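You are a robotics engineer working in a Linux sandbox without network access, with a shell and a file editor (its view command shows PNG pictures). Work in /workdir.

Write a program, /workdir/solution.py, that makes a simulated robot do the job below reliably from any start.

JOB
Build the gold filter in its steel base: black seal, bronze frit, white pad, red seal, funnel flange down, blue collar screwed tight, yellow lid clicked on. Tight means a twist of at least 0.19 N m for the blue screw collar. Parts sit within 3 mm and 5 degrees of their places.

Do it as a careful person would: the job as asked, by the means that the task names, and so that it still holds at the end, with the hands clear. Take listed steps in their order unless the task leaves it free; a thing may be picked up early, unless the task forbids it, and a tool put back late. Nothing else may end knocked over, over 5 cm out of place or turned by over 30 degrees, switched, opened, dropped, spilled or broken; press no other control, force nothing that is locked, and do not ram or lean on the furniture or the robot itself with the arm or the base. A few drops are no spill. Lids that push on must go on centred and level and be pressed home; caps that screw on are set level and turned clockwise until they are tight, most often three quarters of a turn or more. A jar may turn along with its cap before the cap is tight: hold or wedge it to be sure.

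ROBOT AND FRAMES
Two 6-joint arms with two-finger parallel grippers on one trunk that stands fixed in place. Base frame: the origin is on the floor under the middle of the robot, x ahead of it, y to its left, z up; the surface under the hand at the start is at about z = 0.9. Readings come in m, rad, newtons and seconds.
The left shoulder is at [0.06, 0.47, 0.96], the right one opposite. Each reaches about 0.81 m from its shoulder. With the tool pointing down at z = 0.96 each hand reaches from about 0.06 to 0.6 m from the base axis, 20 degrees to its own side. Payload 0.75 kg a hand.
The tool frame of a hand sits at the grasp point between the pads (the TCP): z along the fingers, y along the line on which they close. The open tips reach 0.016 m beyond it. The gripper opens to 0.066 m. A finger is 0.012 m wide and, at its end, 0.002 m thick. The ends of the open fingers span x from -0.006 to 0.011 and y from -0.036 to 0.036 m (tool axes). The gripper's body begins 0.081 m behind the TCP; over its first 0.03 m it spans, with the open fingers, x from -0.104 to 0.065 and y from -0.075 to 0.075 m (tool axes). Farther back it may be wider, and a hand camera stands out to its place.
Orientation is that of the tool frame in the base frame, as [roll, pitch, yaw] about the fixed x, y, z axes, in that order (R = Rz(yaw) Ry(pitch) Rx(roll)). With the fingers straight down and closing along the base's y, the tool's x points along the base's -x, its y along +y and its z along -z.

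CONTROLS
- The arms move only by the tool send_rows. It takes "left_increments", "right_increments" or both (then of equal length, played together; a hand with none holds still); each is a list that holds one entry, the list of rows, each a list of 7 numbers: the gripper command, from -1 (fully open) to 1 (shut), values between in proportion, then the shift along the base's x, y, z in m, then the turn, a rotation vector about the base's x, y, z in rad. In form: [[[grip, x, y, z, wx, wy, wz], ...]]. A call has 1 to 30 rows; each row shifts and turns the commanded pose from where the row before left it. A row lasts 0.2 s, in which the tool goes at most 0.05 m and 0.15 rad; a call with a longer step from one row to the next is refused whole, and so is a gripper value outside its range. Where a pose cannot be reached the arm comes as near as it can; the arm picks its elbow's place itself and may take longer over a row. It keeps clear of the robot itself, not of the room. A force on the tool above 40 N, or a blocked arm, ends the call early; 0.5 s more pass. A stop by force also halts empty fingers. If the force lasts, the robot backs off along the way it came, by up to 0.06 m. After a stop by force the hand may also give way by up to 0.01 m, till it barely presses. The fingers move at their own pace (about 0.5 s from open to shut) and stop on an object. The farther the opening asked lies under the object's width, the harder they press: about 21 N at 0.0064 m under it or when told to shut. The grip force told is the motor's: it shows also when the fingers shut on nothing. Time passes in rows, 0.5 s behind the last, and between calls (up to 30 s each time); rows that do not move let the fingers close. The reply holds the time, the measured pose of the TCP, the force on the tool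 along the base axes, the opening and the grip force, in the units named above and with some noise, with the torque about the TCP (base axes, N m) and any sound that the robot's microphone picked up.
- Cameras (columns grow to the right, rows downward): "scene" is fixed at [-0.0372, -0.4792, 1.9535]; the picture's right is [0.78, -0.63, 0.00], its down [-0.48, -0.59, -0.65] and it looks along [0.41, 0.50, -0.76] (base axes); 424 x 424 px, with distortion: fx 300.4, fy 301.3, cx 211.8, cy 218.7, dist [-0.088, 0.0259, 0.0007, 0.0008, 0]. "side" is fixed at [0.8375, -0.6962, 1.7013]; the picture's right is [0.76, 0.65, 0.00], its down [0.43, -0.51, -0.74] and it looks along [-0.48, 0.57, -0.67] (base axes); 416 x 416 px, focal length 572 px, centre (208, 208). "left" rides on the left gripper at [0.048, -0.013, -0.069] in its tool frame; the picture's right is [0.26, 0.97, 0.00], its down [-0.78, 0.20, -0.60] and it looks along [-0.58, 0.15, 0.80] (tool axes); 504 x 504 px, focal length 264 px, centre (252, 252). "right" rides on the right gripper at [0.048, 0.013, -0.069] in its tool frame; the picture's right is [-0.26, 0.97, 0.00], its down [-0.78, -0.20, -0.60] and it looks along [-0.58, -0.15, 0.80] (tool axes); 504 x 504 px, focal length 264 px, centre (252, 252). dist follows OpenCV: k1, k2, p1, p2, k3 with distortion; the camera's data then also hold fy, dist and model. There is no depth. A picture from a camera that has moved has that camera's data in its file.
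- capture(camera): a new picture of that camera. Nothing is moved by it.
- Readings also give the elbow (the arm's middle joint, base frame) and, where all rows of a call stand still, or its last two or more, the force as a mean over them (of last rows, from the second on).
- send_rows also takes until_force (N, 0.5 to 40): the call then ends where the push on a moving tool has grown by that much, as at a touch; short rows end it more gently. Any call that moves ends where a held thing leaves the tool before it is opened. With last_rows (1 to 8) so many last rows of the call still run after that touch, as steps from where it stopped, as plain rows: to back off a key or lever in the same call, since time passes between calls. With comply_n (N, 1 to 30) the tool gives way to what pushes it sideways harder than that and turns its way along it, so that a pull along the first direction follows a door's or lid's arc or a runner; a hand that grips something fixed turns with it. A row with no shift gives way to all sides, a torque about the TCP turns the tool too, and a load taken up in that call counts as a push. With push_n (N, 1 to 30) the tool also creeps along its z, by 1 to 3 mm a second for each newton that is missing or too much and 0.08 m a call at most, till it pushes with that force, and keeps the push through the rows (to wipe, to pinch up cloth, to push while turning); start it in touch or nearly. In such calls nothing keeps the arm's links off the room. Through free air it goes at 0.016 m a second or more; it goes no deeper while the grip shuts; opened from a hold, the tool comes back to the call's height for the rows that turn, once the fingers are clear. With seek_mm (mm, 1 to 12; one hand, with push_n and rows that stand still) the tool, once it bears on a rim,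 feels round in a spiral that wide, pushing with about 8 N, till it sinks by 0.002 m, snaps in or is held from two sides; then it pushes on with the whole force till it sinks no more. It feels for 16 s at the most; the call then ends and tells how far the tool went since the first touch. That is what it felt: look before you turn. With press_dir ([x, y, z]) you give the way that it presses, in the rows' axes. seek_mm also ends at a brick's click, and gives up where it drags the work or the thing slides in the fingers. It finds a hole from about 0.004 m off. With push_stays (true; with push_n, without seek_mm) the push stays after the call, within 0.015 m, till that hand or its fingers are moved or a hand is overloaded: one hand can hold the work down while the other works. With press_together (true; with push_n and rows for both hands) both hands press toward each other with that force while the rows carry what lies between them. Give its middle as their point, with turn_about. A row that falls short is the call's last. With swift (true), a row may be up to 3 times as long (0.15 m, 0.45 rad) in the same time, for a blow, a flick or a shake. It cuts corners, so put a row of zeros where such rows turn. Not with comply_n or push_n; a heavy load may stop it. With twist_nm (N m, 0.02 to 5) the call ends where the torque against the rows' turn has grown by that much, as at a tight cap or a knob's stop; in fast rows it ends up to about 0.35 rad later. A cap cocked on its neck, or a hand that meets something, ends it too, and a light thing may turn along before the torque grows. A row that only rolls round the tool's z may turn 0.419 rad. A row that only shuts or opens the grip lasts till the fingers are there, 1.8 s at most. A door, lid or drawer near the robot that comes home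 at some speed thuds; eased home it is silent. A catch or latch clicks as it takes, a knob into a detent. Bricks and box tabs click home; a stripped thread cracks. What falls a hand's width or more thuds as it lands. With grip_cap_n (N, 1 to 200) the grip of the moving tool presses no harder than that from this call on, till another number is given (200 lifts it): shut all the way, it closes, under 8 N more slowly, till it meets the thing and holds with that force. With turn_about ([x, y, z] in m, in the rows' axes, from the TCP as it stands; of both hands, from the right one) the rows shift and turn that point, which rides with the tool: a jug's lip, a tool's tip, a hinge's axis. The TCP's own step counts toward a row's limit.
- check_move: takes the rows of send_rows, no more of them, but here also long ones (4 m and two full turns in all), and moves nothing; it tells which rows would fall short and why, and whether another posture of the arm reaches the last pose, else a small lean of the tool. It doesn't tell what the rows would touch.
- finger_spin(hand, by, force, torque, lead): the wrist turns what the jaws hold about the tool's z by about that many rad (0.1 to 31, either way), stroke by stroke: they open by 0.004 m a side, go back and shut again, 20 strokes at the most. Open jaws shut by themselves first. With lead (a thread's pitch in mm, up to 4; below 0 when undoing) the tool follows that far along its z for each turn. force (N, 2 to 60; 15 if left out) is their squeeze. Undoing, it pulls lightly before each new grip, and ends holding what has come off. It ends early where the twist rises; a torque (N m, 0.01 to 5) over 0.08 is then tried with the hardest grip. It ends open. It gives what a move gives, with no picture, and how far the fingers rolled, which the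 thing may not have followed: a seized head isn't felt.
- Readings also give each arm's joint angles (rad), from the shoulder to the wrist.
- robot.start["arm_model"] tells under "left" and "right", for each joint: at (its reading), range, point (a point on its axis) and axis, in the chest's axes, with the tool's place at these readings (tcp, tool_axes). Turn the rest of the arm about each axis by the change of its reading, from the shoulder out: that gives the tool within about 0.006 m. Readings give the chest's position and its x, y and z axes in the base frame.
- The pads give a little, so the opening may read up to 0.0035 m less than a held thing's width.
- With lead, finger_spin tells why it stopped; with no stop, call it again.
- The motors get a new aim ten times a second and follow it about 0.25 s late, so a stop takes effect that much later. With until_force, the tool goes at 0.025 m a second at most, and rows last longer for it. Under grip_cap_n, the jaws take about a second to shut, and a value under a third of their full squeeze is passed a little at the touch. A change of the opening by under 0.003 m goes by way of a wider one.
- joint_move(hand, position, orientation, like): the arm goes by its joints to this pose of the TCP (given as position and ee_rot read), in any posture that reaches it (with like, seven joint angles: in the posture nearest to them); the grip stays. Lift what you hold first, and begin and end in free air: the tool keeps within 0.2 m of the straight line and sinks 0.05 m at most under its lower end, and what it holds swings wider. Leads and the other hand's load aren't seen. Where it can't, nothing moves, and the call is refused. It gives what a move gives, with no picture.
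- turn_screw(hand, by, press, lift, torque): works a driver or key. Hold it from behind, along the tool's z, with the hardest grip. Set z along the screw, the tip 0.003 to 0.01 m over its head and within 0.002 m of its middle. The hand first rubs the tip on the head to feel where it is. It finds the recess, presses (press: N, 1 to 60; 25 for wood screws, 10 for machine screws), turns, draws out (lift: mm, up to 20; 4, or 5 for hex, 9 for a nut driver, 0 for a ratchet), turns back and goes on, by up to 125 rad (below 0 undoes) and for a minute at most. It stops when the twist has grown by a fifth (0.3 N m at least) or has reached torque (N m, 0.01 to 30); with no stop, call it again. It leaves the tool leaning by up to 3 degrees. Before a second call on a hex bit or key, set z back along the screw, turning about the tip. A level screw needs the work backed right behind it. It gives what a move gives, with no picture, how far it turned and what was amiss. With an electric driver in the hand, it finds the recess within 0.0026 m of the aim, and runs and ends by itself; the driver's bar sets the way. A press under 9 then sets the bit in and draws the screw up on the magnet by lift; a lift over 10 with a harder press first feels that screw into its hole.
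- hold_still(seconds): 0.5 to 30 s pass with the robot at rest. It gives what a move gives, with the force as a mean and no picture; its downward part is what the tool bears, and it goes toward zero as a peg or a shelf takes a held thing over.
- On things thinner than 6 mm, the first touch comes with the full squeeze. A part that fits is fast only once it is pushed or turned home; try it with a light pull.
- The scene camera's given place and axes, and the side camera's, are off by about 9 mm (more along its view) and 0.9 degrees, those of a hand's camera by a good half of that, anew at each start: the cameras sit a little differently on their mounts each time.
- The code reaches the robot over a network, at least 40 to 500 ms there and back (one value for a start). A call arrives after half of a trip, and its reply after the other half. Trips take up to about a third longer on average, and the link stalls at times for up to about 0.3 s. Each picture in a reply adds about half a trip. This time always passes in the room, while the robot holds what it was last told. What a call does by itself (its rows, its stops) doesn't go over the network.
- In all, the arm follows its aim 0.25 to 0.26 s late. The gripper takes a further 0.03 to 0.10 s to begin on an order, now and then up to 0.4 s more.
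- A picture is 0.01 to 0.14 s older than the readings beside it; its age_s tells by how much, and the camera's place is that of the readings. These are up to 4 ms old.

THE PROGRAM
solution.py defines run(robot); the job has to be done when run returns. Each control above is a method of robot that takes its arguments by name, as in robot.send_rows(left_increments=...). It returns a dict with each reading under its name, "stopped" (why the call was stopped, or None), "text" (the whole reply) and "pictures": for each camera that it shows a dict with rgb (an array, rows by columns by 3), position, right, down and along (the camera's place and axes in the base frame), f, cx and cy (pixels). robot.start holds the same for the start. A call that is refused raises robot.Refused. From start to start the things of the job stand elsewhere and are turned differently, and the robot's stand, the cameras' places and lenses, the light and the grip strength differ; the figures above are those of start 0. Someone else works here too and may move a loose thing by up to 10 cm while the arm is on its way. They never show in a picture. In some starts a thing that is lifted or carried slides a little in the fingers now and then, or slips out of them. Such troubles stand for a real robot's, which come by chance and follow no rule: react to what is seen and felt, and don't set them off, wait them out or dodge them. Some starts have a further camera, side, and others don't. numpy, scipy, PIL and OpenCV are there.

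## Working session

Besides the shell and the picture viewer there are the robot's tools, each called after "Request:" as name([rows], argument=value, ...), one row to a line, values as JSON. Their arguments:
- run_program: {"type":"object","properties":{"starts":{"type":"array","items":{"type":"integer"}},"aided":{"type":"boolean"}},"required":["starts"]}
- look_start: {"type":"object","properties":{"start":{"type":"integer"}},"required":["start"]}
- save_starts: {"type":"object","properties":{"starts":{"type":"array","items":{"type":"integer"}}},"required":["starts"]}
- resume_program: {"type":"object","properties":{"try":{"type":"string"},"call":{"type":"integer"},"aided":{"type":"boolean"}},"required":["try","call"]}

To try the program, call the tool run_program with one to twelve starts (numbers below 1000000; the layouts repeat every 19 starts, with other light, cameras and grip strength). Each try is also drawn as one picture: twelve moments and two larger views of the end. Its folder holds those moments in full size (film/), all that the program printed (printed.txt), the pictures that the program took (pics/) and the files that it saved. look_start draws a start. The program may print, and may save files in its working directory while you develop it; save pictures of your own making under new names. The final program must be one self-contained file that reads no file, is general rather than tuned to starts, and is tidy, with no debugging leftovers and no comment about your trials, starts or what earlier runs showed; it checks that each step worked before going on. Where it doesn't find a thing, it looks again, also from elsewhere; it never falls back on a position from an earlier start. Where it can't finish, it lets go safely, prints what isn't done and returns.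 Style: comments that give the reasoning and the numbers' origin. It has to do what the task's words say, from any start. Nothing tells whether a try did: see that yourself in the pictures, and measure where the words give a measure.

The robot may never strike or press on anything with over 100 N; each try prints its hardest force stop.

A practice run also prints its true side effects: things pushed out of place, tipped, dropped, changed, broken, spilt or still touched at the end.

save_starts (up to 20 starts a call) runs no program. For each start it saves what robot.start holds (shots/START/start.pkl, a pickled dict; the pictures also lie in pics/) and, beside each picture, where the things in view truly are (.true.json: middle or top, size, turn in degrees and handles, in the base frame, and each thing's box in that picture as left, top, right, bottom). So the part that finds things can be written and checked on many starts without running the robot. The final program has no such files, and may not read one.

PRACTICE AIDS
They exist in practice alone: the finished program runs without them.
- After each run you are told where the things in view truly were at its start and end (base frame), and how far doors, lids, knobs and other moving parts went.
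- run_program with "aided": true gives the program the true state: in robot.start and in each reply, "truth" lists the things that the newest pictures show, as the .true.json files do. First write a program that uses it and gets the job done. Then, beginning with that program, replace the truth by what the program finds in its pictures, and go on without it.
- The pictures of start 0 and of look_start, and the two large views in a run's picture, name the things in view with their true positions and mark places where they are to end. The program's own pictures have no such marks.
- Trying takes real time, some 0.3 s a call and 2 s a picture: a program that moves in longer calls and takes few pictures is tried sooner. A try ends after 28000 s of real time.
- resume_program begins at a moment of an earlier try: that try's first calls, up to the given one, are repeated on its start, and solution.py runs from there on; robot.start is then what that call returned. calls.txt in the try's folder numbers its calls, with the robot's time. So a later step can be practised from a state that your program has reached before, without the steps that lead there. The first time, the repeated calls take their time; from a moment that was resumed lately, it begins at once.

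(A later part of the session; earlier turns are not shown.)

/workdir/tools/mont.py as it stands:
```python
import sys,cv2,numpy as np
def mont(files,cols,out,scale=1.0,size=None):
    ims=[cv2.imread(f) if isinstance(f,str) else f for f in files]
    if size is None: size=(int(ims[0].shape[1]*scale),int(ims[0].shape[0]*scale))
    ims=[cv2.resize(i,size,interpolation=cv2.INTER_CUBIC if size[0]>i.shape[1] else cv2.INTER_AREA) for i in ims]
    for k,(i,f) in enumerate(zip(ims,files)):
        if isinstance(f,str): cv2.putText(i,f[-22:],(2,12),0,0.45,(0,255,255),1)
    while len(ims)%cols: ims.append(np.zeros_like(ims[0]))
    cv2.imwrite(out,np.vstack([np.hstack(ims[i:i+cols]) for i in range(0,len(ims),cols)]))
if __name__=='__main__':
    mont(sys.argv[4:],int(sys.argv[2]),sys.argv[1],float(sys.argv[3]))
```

```bash
cd /workdir; cat src/g_steps.py; cat dev/tail.py; cat dev/all.py; cat build.py
```

```text
# ---------------------------------------------------------------- the steps

# Heights of each part's underside over the bench when it is in place. The four discs make a stack of 12 mm
# on the well's floor; the funnel's spigot stands on that; the collar's ledge closes on the flange.
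SEATS = dict(zip(DISCS, WELL_FLOOR + np.cumsum([0] + [SHAPES[name].height for name in DISCS])))
SEATS.update({"funnel": 56 * MM, "collar": 50 * MM, "lid": 108 * MM})
FUNNEL_TOP = 116 * MM
THREAD_TOP = 54 * MM             # where the collar rests before it is turned
THREAD = 720 * DEG               # two turns of 2 mm from there to its seat; the twist builds up over the last 25 degrees
TIGHT = 0.19                     # N m, from the task
TWIST_FRICTION = 0.11            # N m: about the most that the wrist reads while the collar turns freely

# The lowest height to which the hand brings each part, and the height that the part has to get over first.
WAYS_IN = {name: (RIM, RIM + 4 * MM) for name in DISCS}
WAYS_IN.update({"funnel": (SEATS["funnel"], RIM), "collar": (THREAD_TOP, FUNNEL_TOP), "lid": (SEATS["lid"], FUNNEL_TOP)})


class Job(Handler):
    """The seven parts, in their order. Each is picked, set on the base, and then checked and made fast."""

    def __init__(self, robot):
        super().__init__(robot)
        self.funnel = self.things["funnel"]
        self.turned = 0.0                # how far the collar has been screwed on

    def over_base(self, thing):
        """The part's place in the frame of the base, and its tilt against it."""
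        place, axes = thing.pose()
        return (place - self.base.place) @ self.base.axes, angle(axes[:, 2], self.base.axes[:, 2])

    def height(self, thing):
        return self.over_base(thing)[0][2]

    def look_at_work(self, but=None):
        """Tracks the base, the tall parts on it and the part in the hand."""
        standing = [thing for thing in self.assembly() if thing.name not in DISCS and thing is not but]
        if not any(self.look(*standing, in_view=0.12)):
            self.world.doubt(self.base, 6 * MM, 0, 0)
            if not any([self.track(thing, in_view=0.12) for thing in standing]):
                self.base.lose()
                raise Setback("the base is not where it was")
        if self.held():
            self.check_hold(self.held())

    def level_axes(self, thing, heading):
        """The tool's axes that set the held part's axis along the base's."""
        axes = tool_axes(heading, self.tilt)
        return rot(swing(axes @ thing.axes[:, 2], self.base.axes[:, 2])) @ axes

    def carry(self, thing, heights):
        """Brings the held part over the base, to the upper of these heights. Returns the hand's heading."""
        self.call(thing.holder)
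        heading = self.heading_at_base(self.arm, thing, self.tilt, heights)[1]
        if heading is None:
            raise Setback("this grip does not reach the base")
        axes = self.level_axes(thing, heading)
        above = self.base.pose((0, 0, heights[1] + 0.02))[0] - axes @ thing.place
        self.travel(above, axes, above[2])
        self.world.doubt(self.base, 1 * MM, 0.2 * MM, 0.1 * DEG)
        self.look_at_work()
        self.hover(thing, heading, self.base, heights[1] - 3 * MM, 3 * MM, 5 * MM)
        return heading

    def hover(self, thing, heading, guide, height, sideways, upright):
        """Holds the part at this height on the axis of the guide (base or funnel), as checked in a picture."""
        def target():
            return guide.pose((0, 0, height - (0 if guide is self.base else self.height(guide))))[0]

        for _ in range(5):
            self.arm.settle(target(), self.level_axes(thing, heading), thing.place, 0.8 * sideways, 0.8 * upright)
            self.look_at_work()
            miss = target() - thing.pose()[0]
            if flat(miss) < sideways and abs(miss[2]) < upright:
                return

    def sink(self, thing, goal):
        """Lowers the held part past this height. Where it catches, it feels for the way under a light push."""
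        self.arm.shift(UP * (goal - 2 * MM - self.height(thing)), pace=0.003)
        for options in (None, {}, {"seek_mm": 2.5}, {"seek_mm": 4}):
            if options is not None:
                self.arm.press(8 if options else 5, 5, **options)
            self.world.doubt(thing, 0.3 * MM, 0.5 * MM, 1 * DEG)
            self.look_at_work()
            if self.height(thing) < goal:
                return True
        return False

    def let_go(self, thing, height):
        """Leaves the part on the base, where it is now expected at this height."""
        self.arm.set_grip(OPEN)
        self.world.put(thing, *self.base.pose((0, 0, height)), 0.7 * MM, 1.5 * MM, 1.5 * DEG, self.base)

    def stand_back(self):
        """Takes the open hand up and back, so that its camera has the whole work in view."""
        self.arm.shift(UP * 0.025 - self.arm.pose()[1][:, 2] * 0.025, pace=0.01)

    def inspect(self, thing, heights):
        """Finds a tall part on the base, near one of these heights. Returns its height and whether it is true."""
        for attempt in range(3):
            if attempt:
                self.stand_back()
            self.look_at_work(but=thing)
            for sideways, upright, tilt in ((0.7 * MM, 1.5 * MM, 1.5 * DEG), (3 * MM, 3 * MM, 6 * DEG)):
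                for height in heights:
                    self.world.put(thing, *self.base.pose((0, 0, height)), sideways, upright, tilt, self.base)
                    if self.track(thing, in_view=0.2, support=0.7):
                        place, tilt = self.over_base(thing)
                        return place[2], flat(place) < 2.5 * MM and tilt < 4 * DEG
        thing.lose()
        raise Setback("it is not on the base")

    def take_off(self, thing, why):
        """Counts a part that sits badly as loose, so that it is picked from where it is and set on anew."""
        self.world.put(thing, *thing.pose(), 0.5 * MM, 0.5 * MM, 1 * DEG)
        raise Setback(why)

    def poke(self, point, height, force, opening=0.0):
        """Presses the fingertips down at a point of the base's frame, from just over this height."""
        arm, tips = self.arm, np.array([3.5, 0, 16]) * MM
        place = self.base.pose((*point, height + 6 * MM))[0]
        for tilt in np.arange(0, 53, 4) * DEG:
            heading = self.best_heading(arm, [place, place - UP * 0.02], tilt, tips, self.assembly())[1]
            if heading is not None:
                break
        else:
            raise Trouble("the base is out of reach")
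        axes = tool_axes(heading, tilt)
        self.travel(place - axes @ tips, axes, place[2] + 0.03)
        self.look_at_work()
        arm.set_grip(grip_for(opening))
        arm.settle(self.base.pose((*point, height + 6 * MM))[0], axes, tips, 1 * MM, 2 * MM)
        arm.shift(UP * -8 * MM, pace=0.003)
        arm.press(force, 10)
        arm.shift(UP * 0.03, pace=0.01)
        arm.set_grip(OPEN)

    # -- discs

    def set_disc(self, thing, heading):
        """The fingers do not fit into the well beside a disc, so it is let go just over the rim."""
        corners = np.vstack([finger_points([TIP_NEAR, TIP_FAR], side, self.arm.opening) for side in (1, -1)])
        overhang = max(0, -((corners - thing.place) @ thing.axes[:, 2]).min())
        self.hover(thing, heading, self.base, RIM + overhang + 2.5 * MM, 0.9 * MM, 1.8 * MM)
        self.let_go(thing, SEATS[thing.name])

    def in_well(self, thing):
        """Whether the well shows the disc's colour, and whether it shows its edges lying flat on its seat."""
        self.stand_back()
        self.look_at_work()
        place, axes = self.base.pose((0, 0, SEATS[thing.name]))
        walls = [(self.base.shape, *self.base.pose())]
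        colour = face_colour(self.picture, thing.shape, place, axes, walls)
        doubt = np.diag(np.array([0.6 * MM, 0.6 * MM, 0.5 * MM, 1 * DEG, 1 * DEG]) ** 2)
        fit = Fit(self.picture, SUNK[thing.name], place, axes, doubt, np.zeros(5), walls, 1)
        self.seen = (colour, fit)
        return colour is not None, fit.support > 0.7 and fit.surprise < 4

    def secure_disc(self, thing):
        self.in_well(thing)

    # -- funnel

    def set_funnel(self, thing, heading):
        for _ in range(3):
            self.hover(thing, heading, self.base, RIM + 5 * MM, 0.9 * MM, 2 * MM)
            if self.sink(thing, RIM - 1 * MM):
                self.arm.press(6, 5)
                self.let_go(thing, SEATS["funnel"])
                return
        raise Setback("it does not go into the well")

    def secure_funnel(self, thing):
        self.stand_back()
        height, true = self.inspect(thing, [SEATS["funnel"], RIM])
        # Its faint edges read about 1 mm high; on the rim, or on a disc that is askew, it would stand 4 mm high.
        if height > SEATS["funnel"] + 3 * MM or not true:
            self.take_off(thing, "it does not stand in the well")

    # -- collar

    def set_collar(self, thing, heading):
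        for _ in range(3):
            # The skirt has 3.7 mm of play round the tube, but the ledge, 16 mm higher up, only 0.5 mm.
            self.hover(thing, heading, self.funnel, FUNNEL_TOP + 6 * MM, 1.5 * MM, 3 * MM)
            self.hover(thing, heading, self.funnel, FUNNEL_TOP - 10 * MM, 0.7 * MM, 2.5 * MM)
            if self.sink(thing, FUNNEL_TOP - 19 * MM):
                # The tube guides it over the neck better than the soft arm does.
                self.hover(thing, heading, self.base, RIM + 4 * MM, 1 * MM, 3 * MM)
                self.let_go(thing, THREAD_TOP)
                return
        raise Setback("it does not go over the funnel")

    def stroke_range(self, centre, point):
        """The arm and the least tilt with which a hand can swing widely round the collar, and the ends of that swing."""
        for tilt in np.arange(0, 53, 4) * DEG:
            for arm in sorted(self.arms, key=lambda each: each is not self.arm):
                middle = arm.heading(centre)
                for half in np.array([45, 40, 35, 30]) * DEG:
                    if all(np.isfinite(self.strain(arm, [centre], tool_axes(middle + end, tilt), point, self.assembly()))
                           for end in (half, -half)):
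                        return arm, tilt, middle + half, middle - half
        raise Trouble("the collar is out of reach for turning")

    def facing(self):
        """The hand's heading, from its closing line."""
        across = self.arm.pose()[1][:, 1]
        return np.arctan2(-across[0], across[1])

    def arc(self, turn, centre, point, step, start=None):
        """Joint readings that turn the hand about the base's axis, with a point of the tool at this centre."""
        path = [self.arm.joints if start is None else start]
        axes = self.arm.true(path[0])[1]
        for share in np.linspace(0, 1, int(abs(turn) / step) + 2)[1:]:
            path += self.arm.line(centre, rot(self.base.axes[:, 2] * turn * share) @ axes, point, start=path[-1])[-1:]
        return path[1:]

    def grip_collar(self, collar, axes):
        """Comes down round the collar from just over it, and takes it with the hardest grip: it must not slide."""
        arm = self.arm
        height, width, point, _ = GRIPS["collar"]
        self.look_at_work()
        centre = self.base.pose((0, 0, self.height(collar) + height))[0]
        arm.settle(centre + UP * 0.02, axes, point, 2 * MM, 5 * MM)
        arm.go(centre, axes, point, pace=0.008)
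        arm.settle(centre, axes, point, 1 * MM, 2.5 * MM)
        arm.set_grip(SHUT, grip_cap_n=200)
        if not arm.holds(width):
            raise Setback("the fingers missed it")

    def stroke(self, last, twists):
        """Turns the collar clockwise up to the hand's last heading, and notes the twist near the thread's end.

        A push of 5 N starts the thread, and lets the base's friction hold 0.5 N m instead of 0.3.
        """
        arm, point = self.arm, GRIPS["collar"][2]
        free = THREAD - 50 * DEG - self.turned
        while not tight(twists) and self.facing() > last + 5 * DEG:
            before, centre = self.facing(), arm.pose(point)[0]
            if free > 10 * DEG:
                arm.follow(self.arc(-min(free, before - last), centre, point, 0.1), twist_nm=0.3, **pushing(5))
                free = 0
            else:
                arm.send(arm.rows([arm.joints] + self.arc(-6 * DEG, centre, point, 2.1 * DEG)), **pushing(5))
                twists.append(arm.reply[arm.side + "_moment"][2])
            self.turned += before - self.facing()

    def secure_collar(self, collar):
        height, _, point, _ = GRIPS["collar"]
        self.stand_back()
        resting = THREAD_TOP - (THREAD_TOP - SEATS["collar"]) * min(self.turned / THREAD, 1)
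        if self.inspect(collar, [resting, RIM, FUNNEL_TOP - 16 * MM, FUNNEL_TOP])[0] > RIM + 5 * MM:
            self.take_off(collar, "it is stuck on the funnel")
        centre = collar.pose((0, 0, height))[0]
        arm, tilt, first, last = self.stroke_range(centre, point)
        axes = tool_axes(first, tilt)
        self.call(arm)
        self.travel(centre - axes @ point, axes, centre[2] + 0.06)
        twists = []
        while True:
            self.grip_collar(collar, axes)
            self.stroke(last, twists)
            arm.set_grip(OPEN)
            self.world.doubt(self.base, 2 * MM, 0.1 * MM, 0.1 * DEG)
            self.world.doubt(collar, 0.3 * MM, 2 * MM, 1 * DEG)
            if tight(twists) or self.turned > THREAD + 120 * DEG:
                break
            # The hand turns back above the collar, where its fingers are 13 mm clear of the tube.
            centre = arm.pose(point)[0] + UP * 0.022
            lift = arm.line(centre, arm.pose()[1], point, pace=0.012)
            arm.follow(lift + self.arc(first - self.facing(), centre, point, 0.1, lift[-1]))
        self.stand_back()
        height, true = self.inspect(collar, [SEATS["collar"], THREAD_TOP, RIM])
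        if not (tight(twists) and true and height < SEATS["collar"] + 2.5 * MM):
            self.turned = THREAD * np.clip((THREAD_TOP - height) / (THREAD_TOP - SEATS["collar"]), 0, 1)
            raise Setback("it is not screwed home")
        print(f"collar: turned by {self.turned / DEG:.0f} degrees, twist {max(twists):.2f} N m")

    # -- lid

    def clicked(self):
        return any("snap" in line or "click" in line for arm in self.arms for line in arm.heard)

    def set_lid(self, thing, heading):
        for arm in self.arms:
            arm.heard.clear()
        for _ in range(3):
            self.hover(thing, heading, self.funnel, FUNNEL_TOP + 5 * MM, 0.7 * MM, 2 * MM)
            if self.sink(thing, FUNNEL_TOP - 2 * MM):
                # It clicks at 10 to 15 N; more than 18 N would slide the pads off it.
                for force in (12, 15, 18):
                    if not self.clicked():
                        self.arm.press(force)
                self.let_go(thing, SEATS["lid"])
                return
        raise Setback("it does not go onto the funnel")

    def secure_lid(self, thing):
        for force in (20, 26, None):
            self.stand_back()
            height, true = self.inspect(thing, [SEATS["lid"], FUNNEL_TOP - 4 * MM, FUNNEL_TOP])
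            if true and self.clicked() and height < SEATS["lid"] + 2.5 * MM:
                return
            if not true or force is None:
                self.take_off(thing, "it does not click on")
            self.poke((0, 0), height + thing.shape.height, force)

    # -- all of it

    def recover(self, thing):
        """Frees the hand after a setback, and settles where the part is to be looked for."""
        if thing.holder is not self.arm:
            self.arm.set_grip(OPEN)
        elif self.base.known and flat(self.over_base(thing)[0]) < 0.03 and (
                self.arm.width is None or self.height(thing) < WAYS_IN[thing.name][1]):
            self.let_go(thing, SEATS[thing.name])
        elif self.arm.width is None:
            self.arm.set_grip(OPEN)
            thing.lose()
        elif self.base.known:
            self.put_back()
            thing.lose()

    def install(self, thing):
        set_on, secure = {"funnel": (self.set_funnel, self.secure_funnel), "collar": (self.set_collar, self.secure_collar),
                          "lid": (self.set_lid, self.secure_lid)}.get(thing.name, (self.set_disc, self.secure_disc))
        lowest, entry = WAYS_IN[thing.name]
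        heights = (lowest, entry + 0.02)
        for attempt in range(8):
            try:
                if attempt:
                    self.recover(thing)
                for each in (self.base, thing):
                    if not each.known:
                        self.find_again(each)
                if thing.holder is None:
                    self.pick(thing, heights)
                if thing.holder is not self.base:
                    set_on(thing, self.carry(thing, heights))
                secure(thing)
                return
            except Setback as setback:
                print(f"{thing.name}: {setback}; trying again")
        raise Trouble(f"the {thing.name} could not be put in place")

    def finish(self):
        """Sets down what a hand still holds, and takes the hands clear."""
        for thing in self.things.values():
            if thing.holder in self.arms:
                self.call(thing.holder)
                self.base.known = True
                self.recover(thing)
        self.arm.set_grip(OPEN)
        self.park()


def tight(twists):
    """The joints stick and slip, so one high reading proves little: it takes three, or one of twice the need."""
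    firm = [twist for twist in twists if twist > TIGHT + TWIST_FRICTION]
    return len(firm) >= 3 or (len(firm) == 2 and max(firm) > 2 * TIGHT + TWIST_FRICTION)


def run(robot):
    job = Job(robot)
    waiting = list(SEATS)
    try:
        job.survey()
        while waiting:
            job.install(job.things[waiting[0]])
            waiting.pop(0)
    except (Trouble, Setback) as trouble:
        print(f"Stopped: {trouble}. Not done: {', '.join(waiting)}.")
    try:
        job.finish()
    except (Trouble, Setback) as trouble:
        print(f"The hand could not be parked: {trouble}.")

# ================================================================ development harness
import pickle as _pk, os as _os, sys as _sys, time as _time, traceback as _tb
np.set_printoptions(precision=3, suppress=True, linewidth=200)
TN={"base":"steel filter base","black seal":"black seal","bronze frit":"bronze frit","white pad":"white filter pad","red seal":"red seal","funnel":"clear filter funnel","collar":"blue screw collar","lid":"yellow funnel lid"}
_DETAIL=[]
def detail(*a): _DETAIL.append(' '.join(map(str,a)))
_print=print
def print(*a,**k):
    detail(*a); _print(*a,**k)
class Proxy:
    def __init__(s, robot, first=0):
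        s.robot, s.start, s.n, s.log, s.truth, s.clock = robot, robot.start, first, [], {}, 0; s.Refused = robot.Refused
    def __getattr__(s, name):
        def f(**k):
            r = getattr(s.robot, name)(**k); s.n += 1
            if r.get('truth'): s.truth = {t['name']: t for t in r['truth']}
            if name != 'capture':
                s.clock = r.get('clock')
                s.log.append((s.n, name, k, {a: b for a, b in r.items() if a not in ('pictures', 'truth')}))
                L = r['text'].split('\n'); i = max(j for j, l in enumerate(L) if l.startswith('chest axes'))
                side = 'left' if 'left_increments' in k else 'right'
                detail('   [%d]' % s.n, name, side[0], len(k.get(side + '_increments', [[]])[0]), {a: b for a, b in k.items() if 'incr' not in a and a not in ('press_dir', 'turn_about')} or '', 'p', r[side + '_position'], 'F', r[side + '_wrist_force'], 'Mz', r[side + '_moment'][2], 'w', r[side + '_gripper_width'], *L[i + 1:])
            return r
        return f
def snapshot(job):
    w = job.world
    return dict(P=w.P.copy(), working=job.arm and job.arm.side,
        arms={a.side: {k: (list(v) if isinstance(v, list) else v) for k, v in vars(a).items() if k not in ('robot',)} | {'reply': None} for a in job.arms},
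        things={n: {k: (v.copy() if isinstance(v, np.ndarray) else v) for k, v in vars(t).items() if k not in ('shape',)} | dict(holder=None if t.holder is None else getattr(t.holder, 'side', 'base')) for n, t in w.things.items()},
        extra={k: v for k, v in vars(job).items() if (isinstance(v, (int, float, str, bool, dict, set)) or k == 'source') and k != 'things'})
def restore(job, s):
    job.world.P = s['P'].copy(); A = {a.side: a for a in job.arms}; A['base'] = job.base; A[None] = None
    job.arm = A[s['working']]; vars(job).update(s['extra'])
    for k, v in s['arms'].items(): vars(A[k]).update(v)
    for n, t in s['things'].items(): vars(job.things[n]).update(t, holder=A[t['holder']])
def true_place(truth, name):
    t = truth.get(TN[name])
    if not t: return None
    c = np.array(t['centre'], float)
    if name == 'base': y = np.radians(t['yaw']); c[:2] -= 0.011 * np.array([-np.sin(y), np.cos(y)])
    return c
def harness(robot, cls, resume=None):
    px = Proxy(robot)
    if resume:
        ck = _pk.load(open('/workdir/runs/' + resume[0] + '/marks.pkl', 'rb')); start0 = ck['start']; m = ck[resume[1]]
        px.start = start0; job = cls(px); restore(job, m['state']); px.n = m['n']; job.kw = m['kw']
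    else: start0 = robot.start; job = cls(px)
    marks = {'start': start0}; looks = []
    def mark(name, **kw):
        while name in marks: name += '+'
        marks[name] = dict(n=px.n, state=snapshot(job), kw=kw); detail('MARK', repr(name), 'call', px.n, 't', px.clock, kw)
    job.mark = mark
    W = job.world; prep, meas = W.prepare, W.measure
    def prepare(arm, p):
        looks.append(dict(n=px.n, side=arm.side, jpg=cv2.imencode('.png', p.raw['rgb'])[1], cam={k: p.raw[k] for k in ('f', 'cx', 'cy')}, joints=p.joints, opening=p.opening, state=snapshot(job), fits=[], truth=px.truth))
        prep(arm, p)
    def measure(arm, p, thing, **k):
        f = meas(arm, p, thing, **k)
        if f.in_view > 0:
            L = Outline(p, W.laden(thing), f.place, f.axes, W.others(thing))
            looks[-1]['fits'].append(dict(name=thing.name, pixels=L.pixels, groups=L.groups, support=f.support, in_view=f.in_view, surprise=f.surprise, corr=f.correction, place=f.place, axes=f.axes, eye=p.eye, cam=p.axes))
        extra = ''
        if thing.holder is not None and job.base.known:
            o, t = job.over_base(thing); extra = 'over %s %.1f' % ((o * 1000).round(1), t / DEG)
        t = px.truth.get(TN[thing.name]); b = true_place(px.truth, 'base')
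        if t and thing.holder is not None and b is not None: extra += ' TRUE %s tilt %s' % (((true_place(px.truth, thing.name) - b + UP * (0.03 - thing.shape.height / 2)) * 1000).round(0), t['tilt'])
        elif t: extra += ' TRUE %s yaw %s tilt %s' % (t['centre'], t['yaw'], t['tilt'])
        detail('  [%d] L%d %s %-11s view %.2f sup %.2f surp %.1f' % (px.n, len(looks) - 1, arm.side[0], thing.name, f.in_view, f.support, f.surprise), (f.correction[:3] * 1000).round(1), (f.correction[3:] / DEG).round(1), extra)
        return f
    W.prepare, W.measure = prepare, measure
    init = Picture.__init__
    def pinit(s, data, *a): init(s, data, *a); s.raw = data
    Picture.__init__ = pinit
    def wrap(name, before=None, after=None):
        fn = getattr(job, name)
        def g(*a, **k):
            if before: before(*a)
            r = fn(*a, **k)
            if after: after(r, *a)
            return r
        setattr(job, name, g)
    wrap('install', lambda t: mark(t.name))
    wrap('carry', lambda t, *a: mark('carry ' + t.name), lambda r, t, *a: mark('above ' + t.name, heading=r))
    for n in ('disc', 'funnel', 'collar', 'lid'): wrap('secure_' + n, lambda t: mark('secure ' + t.name))
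    wrap('recover', lambda t: mark('recover ' + t.name))
    wrap('stroke', None, lambda r, last, tw: detail('STROKE', round(job.turned / DEG), tw))
    def well(r, t):
        c, f = job.seen; looks[-1]['well'] = t.name; tt = px.truth.get(TN[t.name]); b = true_place(px.truth, 'base')
        detail('WELL', t.name, 'L%d' % (len(looks) - 1), r, c, 'sup %.2f view %.2f surp %.1f' % (f.support, f.in_view, f.surprise), (f.correction[:3] * 1000).round(1), tt and b is not None and ('TRUE', ((true_place(px.truth, t.name) - b + UP * (0.03 - t.shape.height / 2)) * 1000).round(0), tt['tilt']))
    wrap('in_well', None, well)
    wrap('plan', None, lambda r, t, *a: detail('PLAN', t.name, r[0].side, 'tilt', round(r[1] / DEG), 'heading', round(r[2] / DEG)))
    wrap('let_go', lambda t, *a: detail('LET GO', t.name, (job.over_base(t)[0] * 1000).round(1), round(job.over_base(t)[1] / DEG, 1)))
    def finish():
        Picture.__init__ = init
        _pk.dump(marks, open('marks.pkl', 'wb')); _pk.dump(dict(looks=looks, calls=px.log, start=start0), open('log.pkl', 'wb'))
        open('detail.txt', 'w').write('\n'.join(_DETAIL) + '\n')
    return job, px, finish
def guarded(robot, body, resume=None):
    job, px, finish = harness(robot, Job, resume); t = _time.process_time()
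    try: body(job, px)
    except Exception: print(_tb.format_exc()[-700:])
    finally: print('cpu %.0f' % (_time.process_time() - t)); finish()
def rest(job, first):
    names = list(SEATS)
    for n in names[names.index(first):]: job.install(job.things[n])
    job.finish()
_run = run
def run(robot):
    def body(job, px):
        cls = globals()['Job']; globals()['Job'] = lambda r: job
        try: _run(px)
        finally: globals()['Job'] = cls
    guarded(robot, body)
import sys,glob
s=''.join(open(f).read() for f in sorted(glob.glob('/workdir/src/[a-y]_*.py')))
if len(sys.argv)>1: s+=open('/workdir/dev/tail.py').read()+open(sys.argv[1]).read()
open('/workdir/solution.py','w').write(s.rstrip('\n')+'\n'); compile(s,'solution.py','exec')
```

```bash
cd /workdir; cat src/c_vision.py
```

```text
# ---------------------------------------------------------------- pictures

FEATURES = np.array([[1 / 3, 1, 0.5], [1 / 3, -1, 0.5], [1 / 3, 0, -1]], np.float32)
WAYS = 16                        # edge directions told apart in the coarse search


def log_colour(rgb):
    # The 8 keeps the grain of dark pixels from passing for colour.
    return np.log(np.maximum(rgb, 0) + 8) @ FEATURES


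class Picture:
    """One picture of a hand camera, with the joints and the opening at which it was taken."""

    def __init__(self, data, joints, opening):
        self.joints, self.opening = joints, opening
        self.f = data["f"]
        self.centre = np.array([data["cx"], data["cy"]]) - 0.5
        self.rgb = cv2.GaussianBlur(data["rgb"].astype(np.float32), (0, 0), 0.7)
        self.size = self.rgb.shape[0]
        self.colour = log_colour(cv2.GaussianBlur(self.rgb, (0, 0), 0.8))
        self.slope = [cv2.Sobel(self.colour, -1, *d) / 8 for d in ((1, 0), (0, 1))]
        steps = self.contrast(self.rgb[:, 2:] - self.rgb[:, :-2]) / 2
        self.grain = max(float(np.median(steps)), 0.3)
        self.free = np.ones((self.size, self.size), np.uint8)
        self.eye, self.axes = np.zeros(3), np.eye(3)
        self.maps = {}

    @staticmethod
    def contrast(step):
        # Colour counts more than lightness: it has less grain, and shadows do not change it.
        return np.linalg.norm((step @ FEATURES) * np.float32([1, 1.2, 1.5]), axis=-1)

    def project(self, points):
        local = (points - self.eye) @ self.axes
        return local[..., :2] / np.maximum(local[..., 2:], 1e-3) * self.f + self.centre

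    def rays(self, pixels):
        xy = (np.asarray(pixels, float) - self.centre) / self.f
        return unit(np.concatenate([xy, np.ones_like(xy[..., :1])], -1) @ self.axes.T)

    def shows(self, pixels):
        """Which pixels lie in the picture and clear of the fingers."""
        inside = (pixels.min(-1) > 3) & (pixels.max(-1) < self.size - 4)
        at = np.clip(pixels, 0, self.size - 1).round().astype(int)
        return inside & (self.free[at[..., 1], at[..., 0]] > 0)

    def colour_at(self, pixels):
        at = np.clip(pixels, 0, self.size - 1).round().astype(int)
        return self.colour[at[..., 1], at[..., 0]]

    def nearest_edges(self, pixels, normals, reach, signs, tint, lenience=0.0):
        """For each point, how far along its normal the likeliest edge lies, and whether there is one.

        An edge across which the tint changes the wrong way counts by the lenience (0 to 1).
        """
        t = np.arange(-np.ceil(reach) - 1, np.ceil(reach) + 1.1, 0.5)
        across = (pixels[:, None] + normals[:, None] * t[:, None]).astype(np.float32)
        along = (normals[:, None, ::-1] * [-1, 1]).astype(np.float32)
        profile = sum(cv2.remap(self.rgb, across + k * along, None, cv2.INTER_CUBIC,
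                                borderMode=cv2.BORDER_REPLICATE) for k in (-1.5, -0.5, 0.5, 1.5)) / 4
        slope = self.contrast(profile[:, 2:] - profile[:, :-2])
        before, here, after = slope[:, :-2], slope[:, 1:-1], slope[:, 2:]
        peak = (here >= before) & (here > after) & (here > 2 * self.grain) & (abs(t[2:-2]) <= reach)
        merit = peak * np.minimum(here, 15) * np.exp(-(t[2:-2] / reach) ** 2)
        if tint is not None:
            tinted = log_colour(profile) @ np.float32(tint)
            merit *= np.where((tinted[:, :-4] - tinted[:, 4:]) * signs[:, None] >= 0, 1, lenience)
        best = (np.arange(len(pixels)), merit.argmax(1))
        bend = np.minimum(before - 2 * here + after, -1e-6)[best]
        offset = t[2:-2][best[1]] + 0.25 * (before - after)[best] / bend
        found = merit[best] > 0
        return np.where(found, offset, 0), found

    def edge_map(self, way, tint):
        """Between -1 and 1: how much each pixel is an edge facing this way. Clutter averages to 0."""
        key = (way if tint else way % (WAYS // 2), tint)
        if key not in self.maps:
            c, s = np.cos(2 * np.pi * way / WAYS).item(), np.sin(2 * np.pi * way / WAYS).item()
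            du, dv = self.slope
            if tint:
                strength = -((du * c + dv * s) @ np.float32(tint)) / 0.12
            else:
                weight = np.float32([1, 4, 4])
                strength = (np.sqrt((du * c + dv * s) ** 2 @ weight) - np.sqrt((dv * c - du * s) ** 2 @ weight)) / 0.035
            self.maps[key] = np.pad(np.clip(strength, -1, 1) * self.free, self.size // 4)
        return self.maps[key]


def covered(points, eye, solids):
    """Which points these hollow cylinders hide from the eye (all in their frame)."""
    margin = -0.3 * MM           # so that a surface does not hide the edges that lie on it
    ray = points - eye
    rise = np.where(abs(ray[:, 2]) < 1e-9, 1e-9, ray[:, 2])
    closest = -(ray[:, :2] @ eye[:2]) / np.maximum((ray[:, :2] ** 2).sum(1), 1e-12)
    hidden = np.zeros(len(points), bool)

    def radius(t):
        return np.linalg.norm(eye[:2] + ray[:, :2] * t[:, None], axis=1)

    for bore, outer, low, high in solids:
        a, b = (low - margin - eye[2]) / rise, (high + margin - eye[2]) / rise
        enter, leave = np.maximum(np.minimum(a, b), 0), np.minimum(np.maximum(a, b), 1)
        hidden |= ((enter < leave) & (radius(np.clip(closest, enter, leave)) < outer + margin)
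                   & (np.maximum(radius(enter), radius(leave)) > (bore - margin if bore else -1)))
    return hidden


class Outline:
    """The edge points of a shape at a pose that the picture should show.

    change holds how far each moves along its normal, in pixels, for a shift of the shape
    and for a tilt about its own x and y. others are the (shape, place, axes) that may hide it.
    """

    def __init__(self, picture, shape, place, axes, others=(), spacing=3.0):
        eye = (picture.eye - place) @ axes
        facing = np.arctan2(eye[1], eye[0])
        per_metre = picture.f / np.linalg.norm(eye) / spacing
        parts = []
        for r, z, half, kind in shape.rings:
            side = np.arccos(min(r / max(flat(eye), 1e-6), 1))
            first, span = {NEAR: (-side, 2 * side), FAR: (side, 2 * (np.pi - side)), ALL: (0, 2 * np.pi)}[half]
            count = int(min(r * span * per_metre, 10 * span))
            parts.append((facing + first + span * (np.arange(count) + 0.5) / max(count, 1), r, z, 0, kind))
        for r, low, high in shape.walls:
            side = np.arccos(min(r / max(flat(eye), 1e-6), 1))
            count = int(min((high - low) * per_metre * np.sin(side) * flat(eye) / np.linalg.norm(eye), 20))
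            for turn in (-side, side):
                parts.append((np.full(count, facing + turn), r, np.linspace(low, high, count), 1, OUTLINE))
        table = np.vstack([np.stack(np.broadcast_arrays(*part, k), 1) for k, part in enumerate(parts)])
        turn, r, z, upright, kind, group = table.T
        outward = np.stack([np.cos(turn), np.sin(turn), 0 * turn], 1)
        local = outward * r[:, None] + UP * z[:, None]
        tangent = np.where(upright[:, None] > 0, UP, np.cross(UP, outward)) @ axes.T
        arms = local @ axes.T
        points = place + arms

        # The plane through the eye and the edge gives the edge's normal in the picture.
        plane = np.cross(points - picture.eye, tangent)
        plane *= np.where((plane * (outward @ axes.T)).sum(1) < 0, -1, 1)[:, None]
        plane /= np.maximum(np.linalg.norm(plane @ picture.axes[:, :2], axis=1), 1e-12)[:, None]
        depth = (points - picture.eye) @ picture.axes[:, 2]
        shift = plane * (picture.f / np.maximum(depth, 1e-3))[:, None]
        pixels = picture.project(points)

        keep = depth > 0.02
        if not shape.clear:
            keep &= ~covered(local, eye, shape.solids)
        self.whole = int(keep.sum())
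        keep &= picture.shows(pixels)
        for other, at, turned in others:
            keep &= ~covered((points - at) @ turned, (picture.eye - at) @ turned, other.solids)
        self.pixels = pixels[keep]
        self.normals = (plane @ picture.axes[:, :2])[keep]
        self.change = np.hstack([shift, np.cross(arms, shift) @ axes[:, :2]])[keep]
        self.signs = kind[keep] * (shape.tint is not None)
        self.groups = group[keep].astype(int)


def search(picture, shape, place, axes, across, along, others=(), in_view=0.0):
    """Slide the outline over the picture (across, in pixels) and along the line of sight (in m).

    Returns the best mean edge strength and the place that gave it.
    """
    middle = axes[:, 2] * shape.height / 2
    sight = place + middle - picture.eye
    distance = np.linalg.norm(sight)
    step = distance ** 2 / (picture.f * max(shape.radius, shape.height / 2))   # one pixel of size
    steps = int(along / step + 0.5)
    w, pad = int(np.ceil(across)), picture.size // 4
    best = (-1.0, place)
    for k in range(-steps, steps + 1):
        scale = 1 + k * step / distance
        line = Outline(picture, shape, picture.eye + sight * scale - middle, axes, others)
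        if len(line.pixels) < max(12, in_view * line.whole):
            continue
        ways = np.round(np.arctan2(line.normals[:, 1], line.normals[:, 0]) / (2 * np.pi) * WAYS).astype(int)
        total = np.zeros((2 * w + 1, 2 * w + 1), np.float32)
        for (u, v), way, sign in zip(line.pixels.round().astype(int) + pad, ways, line.signs):
            way = (way + (WAYS // 2 if sign < 0 else 0)) % WAYS
            total += picture.edge_map(way, shape.tint if sign else None)[v - w:v + w + 1, u - w:u + w + 1]
        v, u = np.unravel_index(total.argmax(), total.shape)
        score = total[v, u] / len(line.pixels)
        if score > best[0]:
            ray = picture.rays(picture.project(place + middle) + (u - w, v - w))
            best = (float(score), picture.eye + ray * distance * scale - middle)
    return best


def tilted(axes, tilt):
    return axes @ rot([tilt[0], tilt[1], 0])


def robust_step(change, offsets, prior, pull, scale):
    """Least squares with a prior, in which stray edges lose their say (Cauchy weights)."""
    step = np.zeros(change.shape[1])
    for _ in range(4):
        weight = 1 / (1 + ((offsets - change @ step) / scale) ** 2) / max(scale, 0.6) ** 2
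        information = change.T @ (change * weight[:, None]) + prior
        step = np.linalg.solve(information, change.T @ (weight * offsets) - prior @ pull)
    return step, information


class Fit:
    """Refines a pose on the picture's edges, from a start near it and under a prior about (place, axes).

    Gives the correction (shift, tilt), its covariance, the share of the outline that is in view,
    and the support: the share of that which lies on an edge.
    """

    def __init__(self, picture, shape, place, axes, covariance, start, others, lenience):
        self.correction, self.covariance = np.array(start, float), covariance
        self.support = self.in_view = self.surprise = 0.0
        # Blur and shading move each edge as a whole by some 0.3 pixels: that is estimated along.
        edges = len(shape.rings) + 2 * len(shape.walls)
        prior = np.eye(5 + edges) / 0.3 ** 2
        prior[:5, :5] = np.linalg.inv(covariance)
        for reach in (3.5, 3, 2, 2, 1.5):
            self.place, self.axes = place + self.correction[:3], tilted(axes, self.correction[3:])
            line = Outline(picture, shape, self.place, self.axes, others)
            if len(line.pixels) < 12:
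                return
            offsets, found = picture.nearest_edges(line.pixels, line.normals, reach, line.signs, shape.tint, lenience)
            change = np.hstack([line.change, np.eye(edges)[line.groups]])
            step, information = robust_step(change[found], offsets[found], prior,
                                            np.r_[self.correction, np.zeros(edges)], reach / 3)
            self.correction += step[:5]
        self.place, self.axes = place + self.correction[:3], tilted(axes, self.correction[3:])
        self.covariance = np.linalg.inv(information)[:5, :5]
        self.in_view = len(found) / line.whole
        self.support = float(np.mean(found & (abs(offsets - line.change @ step[:5]) < 0.9)))
        self.surprise = float(np.sqrt(self.correction @ prior[:5, :5] @ self.correction))


def face_colour(picture, shape, place, axes, others=()):
    """The median colour of a shape's top side, or None if too little of it is in view."""
    turn = np.linspace(0, 2 * np.pi, 40, endpoint=False)
    points = place + np.stack([np.cos(turn), np.sin(turn), 0 * turn], 1) @ axes.T * shape.face[0] + axes[:, 2] * shape.face[1]
    pixels = picture.project(points)
    keep = picture.shows(pixels)
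    for other, at, turned in others:
        keep &= ~covered((points - at) @ turned, (picture.eye - at) @ turned, other.solids)
    return np.median(picture.colour_at(pixels[keep]), 0) if keep.sum() >= 8 else None


def find_bench(picture):
    """The bench's colour and the area that it spans: the convex hull of the large beige patches."""
    colours = picture.colour[::4, ::4][picture.free[::4, ::4] > 0]
    colours = colours[colours[:, 0] > np.percentile(colours[:, 0], 35)]
    colours = colours[colours[:, 2] < np.median(colours[:, 2]) + 0.45]           # not the lid or the frit
    bench = np.median(colours[colours[:, 2] > np.percentile(colours[:, 2], 90) - 0.08], 0)
    beige = np.all(abs(picture.colour - bench) < (0.45, 0.06, 0.08), -1) * picture.free
    beige = cv2.morphologyEx(beige, cv2.MORPH_OPEN, np.ones((9, 9), np.uint8))
    _, labels, stats, _ = cv2.connectedComponentsWithStats(beige)
    large = np.flatnonzero(stats[1:, cv2.CC_STAT_AREA] > 1500) + 1
    area = np.zeros_like(beige)
    if len(large):
        cv2.fillConvexPoly(area, cv2.convexHull(cv2.findNonZero(np.isin(labels, large).astype(np.uint8))), 1)
    return bench, area


def in_range(colour, shape):
    return np.all((colour > shape.colour[:, 0]) & (colour < shape.colour[:, 1]), -1)


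def candidates(picture, shape, level):
    """Places on the bench, at about this level, where a shape's outline and colour show: best first."""
    bench, area = find_bench(picture)
    coloured = in_range(picture.colour - bench, shape) * picture.free * area
    tile = 36
    found = []
    for v in range(tile // 2, picture.size, tile):
        for u in range(tile // 2, picture.size, tile):
            ray = picture.rays((u, v))
            if ray[2] > -0.4:
                continue
            distance = (level + shape.height / 2 - picture.eye[2]) / ray[2]
            size = shape.radius * picture.f / distance
            w = int(size) + tile // 2
            if coloured[max(v - w, 0):v + w, max(u - w, 0):u + w].sum() < 0.4 * size ** 2:
                continue
            # An arm that has seen nothing yet may misjudge the distance by a tenth.
            score, place = search(picture, shape, picture.eye + ray * distance - UP * shape.height / 2, np.eye(3),
                                  tile // 2 + 1, 0.1 * distance, in_view=0.5)
            if score > 0.6 * shape.likeness:
                score, place = search(picture, shape, place, np.eye(3), 3, 0.04 * distance, in_view=0.7)
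                colour = face_colour(picture, shape, place, np.eye(3))
                foot = np.clip(picture.project(place), 0, picture.size - 1).astype(int)
                if score > shape.likeness and colour is not None and in_range(colour - bench, shape) and area[foot[1], foot[0]]:
                    found.append((score, place))
    return [place for _, place in sorted(found, key=lambda item: -item[0])]


# ---------------------------------------------------------------- the fingers in the picture

def finger_points(corners, side, opening):
    """Points of one finger (mm; y counts from its inner face) in the tool frame."""
    points = np.array(corners, float) * MM
    points[:, 1] = side * (points[:, 1] + opening / 2)
    return points


# Corners of a finger in the tool frame, fitted to its edges at six openings.
TIP_NEAR, TIP_OUTER, TIP_FAR = (8.4, 0, 16), (8.4, 1.7, 16), (-1.4, 0, 15.7)
ROOT_FAR, ROOT_OUTER = (-14.25, 3.55, -20), (15.5, 17.75, -20)
FINGER_HULL = [TIP_NEAR, TIP_OUTER, TIP_FAR, (-1.4, 2, 16), ROOT_OUTER, (17, 0, -20),
               (-30, 6, -62), (-30, 38, -62), (26, 40, -55), (26, 0, -55)]


def mask_fingers(picture, mount):
    """Marks the pixels that the fingers may cover."""
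    picture.eye, picture.axes = mount
    for side in (1, -1):
        hull = cv2.convexHull(picture.project(finger_points(FINGER_HULL, side, picture.opening)).round().astype(np.int32))
        cv2.fillConvexPoly(picture.free, hull, 0)
    picture.free = cv2.erode(picture.free, np.ones((7, 7), np.uint8))


def fit_mount(pictures, eye, axes):
    """The camera's true place and axes in the tool frame, from the edges of the open fingers in its pictures."""
    picture = pictures[0]
    points, lines = [], []
    for side in (1, -1):
        inside = finger_points([(2, 6, -10)], side, picture.opening)[0]
        for a, b, count in ((TIP_NEAR, TIP_FAR, 8), (TIP_FAR, ROOT_FAR, 24), (TIP_OUTER, ROOT_OUTER, 24)):
            a, b = finger_points([a, b], side, picture.opening)
            points += list(np.linspace(a, b, count + 2)[1:-1])
            lines += [(b - a) * np.sign(np.cross(a - eye, b - a) @ (a - inside))] * count
    points = np.array(points)

    def edges(moved):
        picture.eye, picture.axes = eye + moved[:3], rot(moved[3:]) @ axes
        rays = points - picture.eye
        plane = np.cross(rays, lines)
        plane /= np.linalg.norm(plane @ picture.axes[:, :2], axis=1)[:, None]
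        shift = plane * (picture.f / (rays @ picture.axes[:, 2]))[:, None]
        return picture.project(points), plane @ picture.axes[:, :2], -np.hstack([shift, np.cross(rays, shift)])

    # Try every offset up to 18 mm for the one that has dark fingers inside the edges and light outside.
    normals = edges(np.zeros(6))[1]
    grid = np.mgrid[-18:18.1:1.5, -18:18.1:1.5, -18:18.1:1.5].reshape(3, -1).T * MM
    pixels = picture.project(points - grid[:, None])
    score = sum(np.clip(p.colour_at(pixels + 4 * normals)[..., 0] - p.colour_at(pixels - 4 * normals)[..., 0], -1, 1).sum(1)
                for p in pictures)
    moved = np.r_[grid[score.argmax()], 0, 0, 0]
    prior = np.diag(np.repeat([1 / (5 * MM), 1 / (0.35 * DEG)], 3) ** 2)    # the mount's scatter
    for reach in (7, 6, 4, 3, 2, 2, 1.5):
        pixels, normals, change = edges(moved)
        offsets, found = map(np.concatenate, zip(*(
            p.nearest_edges(pixels, normals, reach, np.ones(len(pixels)), (-1, 0, 0)) for p in pictures)))
        moved += robust_step(np.tile(change, (len(pictures), 1))[found], offsets[found], prior, moved, reach / 3)[0]
    return eye + moved[:3], rot(moved[3:]) @ axes
```

```bash
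cd /workdir; ls runs/026_start10 runs/026_start10/film | head -50; grep -n "MARK 'red seal'" runs/026_start10/detail.txt; sed -n "$(grep -n "MARK 'red seal'" runs/026_start10/detail.txt | cut -d: -f1),+45p" runs/026_start10/detail.txt | cut -c1-230; cat dev/load.py
```

```text
runs/026_start10:
calls.txt
detail.txt
film
film.png
log.pkl
marks.pkl
pics
printed.txt
solution.py

runs/026_start10/film:
00_0s.png
01_23s.png
02_46s.png
03_70s.png
04_92s.png
05_115s.png
06_153s.png
07_194s.png
08_242s.png
09_300s.png
10_370s.png
11_445s.png
160:MARK 'red seal' call 103 t 159.6 {}
MARK 'red seal' call 103 t 159.6 {}
PLAN red seal left tilt 24 heading -41
   [104] send_rows l 10  p [0.441, 0.1216, 1.0044] F [0.1, -0.4, 1.5] Mz -0.01 w 0.066
  [105] L34 l red seal    view 1.00 sup 0.94 surp 1.1 [-0.1 -2.1  0.2] [0.1 0.3]  TRUE [0.447, 0.123, 0.916] yaw -98.0 tilt 0
   [106] send_rows l 4  p [0.4418, 0.1201, 0.9523] F [-1.5, -2.4, 2.8] Mz 0.15 w 0.066
  [107] L35 l red seal    view 1.00 sup 0.93 surp 0.6 [-0.2 -0.2  0.6] [0.1 0. ]  TRUE [0.447, 0.123, 0.916] yaw -98.0 tilt 0
   [108] send_rows l 6  p [0.4409, 0.1209, 0.9366] F [-3.5, -1.7, 3.0] Mz 0.19 w 0.066
   [109] send_rows l 5  p [0.4422, 0.1187, 0.9378] F [-7.1, -0.7, -0.4] Mz 0.24 w 0.066
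   [110] send_rows l 5  p [0.4443, 0.118, 0.9388] F [-3.3, -5.7, -2.7] Mz 0.36 w 0.066
   [111] send_rows l 5  p [0.4441, 0.1181, 0.939] F [-3.4, -7.2, -3.7] Mz 0.37 w 0.066
   [112] send_rows l 5  p [0.4428, 0.1189, 0.9394] F [-4.2, -7.6, -6.8] Mz 0.3 w 0.066
   [113] send_rows l 5  p [0.444, 0.1178, 0.9405] F [-3.3, -10.9, -6.5] Mz 0.46 w 0.066
   [114] send_rows l 3  p [0.4442, 0.118, 0.9353] F [-7.3, -10.1, 7.3] Mz 0.64 w 0.066
  [115] L36 l red seal    view 1.00 sup 0.98 surp 0.5 [ 0.  -0.1  0.1] [ 0.1 -0. ]  TRUE [0.447, 0.123, 0.916] yaw -98.0 tilt 0
   [116] send_rows l 5  p [0.4456, 0.117, 0.9354] F [-10.9, -6.0, 7.1] Mz 0.63 w 0.066
   [117] send_rows l 5  p [0.4449, 0.1177, 0.9311] F [-8.7, -9.3, 8.5] Mz 0.57 w 0.066
   [118] send_rows l 5  p [0.4441, 0.1186, 0.9283] F [-9.7, -8.4, 7.4] Mz 0.4 w 0.066
   [119] send_rows l 5  p [0.4449, 0.1192, 0.9275] F [-11.4, -9.2, 7.5] Mz 0.54 w 0.066
   [120] send_rows l 5  p [0.4442, 0.118, 0.9285] F [-6.5, -13.8, 4.6] Mz 0.48 w 0.066
   [121] send_rows l 5  p [0.4434, 0.1185, 0.928] F [-8.2, -14.3, 3.0] Mz 0.39 w 0.066
  [122] L37 l red seal    view 1.00 sup 0.96 surp 0.5 [0.  0.2 0. ] [ 0. -0.]  TRUE [0.447, 0.123, 0.916] yaw -98.0 tilt 0
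   [123] send_rows l 5  p [0.4437, 0.1183, 0.9291] F [-9.1, -13.0, -3.3] Mz 0.08 w 0.066
   [124] send_rows l 5  p [0.444, 0.1181, 0.9292] F [-8.5, -14.9, -0.6] Mz 0.38 w 0.066
   [125] send_rows l 5  p [0.4446, 0.118, 0.9292] F [-11.6, -16.6, -0.7] Mz 0.54 w 0.066
   [126] send_rows l 5  p [0.4441, 0.1176, 0.9288] F [-1.0, 1.2, -0.3] Mz -0.01 w 0.066 stops so far: 1 stopped in row 4 (left hand): the arm was blocked (hand on something outside); the commanded pose is now the measured one
red seal: stopped in row 4 (left hand): the arm was blocked (hand on something outside); the commanded pose is now the measured one; trying again
MARK 'recover red seal' call 126 t 195.7 {}
   [127] send_rows l 1  p [0.4441, 0.1175, 0.9287] F [-0.9, 0.2, -0.9] Mz 0.0 w 0.066 stops so far: 1
PLAN red seal left tilt 24 heading -41
   [128] send_rows l 4  p [0.4467, 0.116, 0.9967] F [-1.1, -2.0, -3.3] Mz 0.04 w 0.066 stops so far: 1
  [129] L38 l red seal    view 1.00 sup 0.93 surp 0.4 [-0.3 -0.1 -0.4] [0.1 0.1]  TRUE [0.447, 0.123, 0.916] yaw -98.0 tilt 0
   [130] send_rows l 4  p [0.4453, 0.1171, 0.9603] F [-0.6, -0.9, 1.5] Mz 0.0 w 0.066 stops so far: 1
  [131] L39 l red seal    view 1.00 sup 0.97 surp 0.2 [-0.1 -0.2  0.1] [ 0. -0.]  TRUE [0.447, 0.123, 0.916] yaw -98.0 tilt 0
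   [132] send_rows l 6  p [0.4427, 0.1195, 0.9411] F [-2.7, -2.4, 3.0] Mz 0.08 w 0.066 stops so far: 1
   [133] send_rows l 5  p [0.4429, 0.1192, 0.9406] F [-6.9, -0.8, 0.9] Mz 0.22 w 0.066 stops so far: 1
   [134] send_rows l 5  p [0.4426, 0.1189, 0.9402] F [-0.2, -6.1, 2.2] Mz 0.21 w 0.066 stops so far: 1
   [135] send_rows l 5  p [0.4437, 0.1188, 0.9403] F [-7.1, -3.4, 2.1] Mz 0.38 w 0.066 stops so far: 1
   [136] send_rows l 5  p [0.4432, 0.1187, 0.9405] F [-4.8, -5.2, 1.0] Mz 0.45 w 0.066 stops so far: 1
   [137] send_rows l 5  p [0.443, 0.1186, 0.9402] F [-5.6, -8.4, -5.4] Mz 0.38 w 0.066 stops so far: 1
   [138] send_rows l 3  p [0.4453, 0.1175, 0.9347] F [-8.7, -7.8, 7.5] Mz 0.62 w 0.066 stops so far: 1
  [139] L40 l red seal    view 1.00 sup 0.98 surp 0.5 [ 0.2 -0.2  0.3] [-0.  -0.1]  TRUE [0.447, 0.123, 0.916] yaw -98.0 tilt 0
   [140] send_rows l 5  p [0.4446, 0.1187, 0.9281] F [-10.6, -8.0, 7.2] Mz 0.46 w 0.066 stops so far: 1
   [141] send_rows l 5  p [0.445, 0.1193, 0.9272] F [-10.5, -7.4, 8.0] Mz 0.56 w 0.066 stops so far: 1
   [142] send_rows l 5  p [0.4438, 0.1179, 0.9292] F [-5.3, -10.3, -3.6] Mz -0.11 w 0.066 stops so far: 1
   [143] send_rows l 5  p [0.4443, 0.1182, 0.9287] F [-6.6, -11.9, 2.0] Mz 0.26 w 0.066 stops so far: 1
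   [144] send_rows l 5  p [0.4458, 0.1169, 0.9292] F [-10.0, -11.5, 7.3] Mz 0.57 w 0.066 stops so far: 1
import sys,glob,pickle,json,time
sys.path[:0]=['/workdir/dev','/workdir/tools']
for _f in sorted(glob.glob('/workdir/src/[a-y]_*.py')): exec(compile(open(_f).read(),_f,'exec'))
from mont import mont
np.set_printoptions(precision=4,suppress=True,linewidth=200)
def rpy(a): return Rotation.from_euler('xyz',a).as_matrix()
def draw(rgb,pts,box=None,size=500,mask=None,text=''):
    pts=[p for p in pts if len(p)]
    if box is None:
        allp=np.vstack(pts); lo=allp.min(0)-10; hi=allp.max(0)+10; w=max(hi-lo); c=(lo+hi)/2
    else: c=np.array(box[:2]); w=box[2]
    k=size/w; M=np.array([[k,0,size/2-k*c[0]],[0,k,size/2-k*c[1]]])
    im=np.ascontiguousarray(rgb[:,:,::-1]).astype(np.uint8)
    if mask is not None: im[mask==0,1]=im[mask==0,1]//2+40
    im=cv2.warpAffine(im,M,(size,size),flags=cv2.INTER_CUBIC)
    C=[(0,0,255),(0,255,0),(255,0,255),(255,255,0),(0,255,255),(255,0,0),(0,128,255),(255,255,255)]
    for j,p in enumerate(pts):
        for u in p: cv2.circle(im,tuple((np.round((u*k+M[:,2])*8)).astype(int).tolist()),8,C[j%len(C)],-1,cv2.LINE_AA,3)
    cv2.putText(im,text,(3,14),0,.45,(0,0,0),3); cv2.putText(im,text,(3,14),0,.45,(0,255,255),1)
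    return im
TN={"base":"steel filter base","black seal":"black seal","bronze frit":"bronze frit","white pad":"white filter pad","red seal":"red seal","funnel":"clear filter funnel","collar":"blue screw collar","lid":"yellow funnel lid"}
def layout(s):
    T={}
    for f in glob.glob(f'/workdir/shots/{s%19}/pics/*.true.json'):
        for t in json.load(open(f))['things']: T[t['name']]=t
    o={}
    for k,n in TN.items():
        if n not in T: continue
        t=T[n]; c=np.array(t['centre']); c[2]=t['foot_top_z'][0]
        if k=='base': y=np.radians(t['yaw']); c[:2]-=0.011*np.array([-np.sin(y),np.cos(y)])
        o[k]=c
    return o
```

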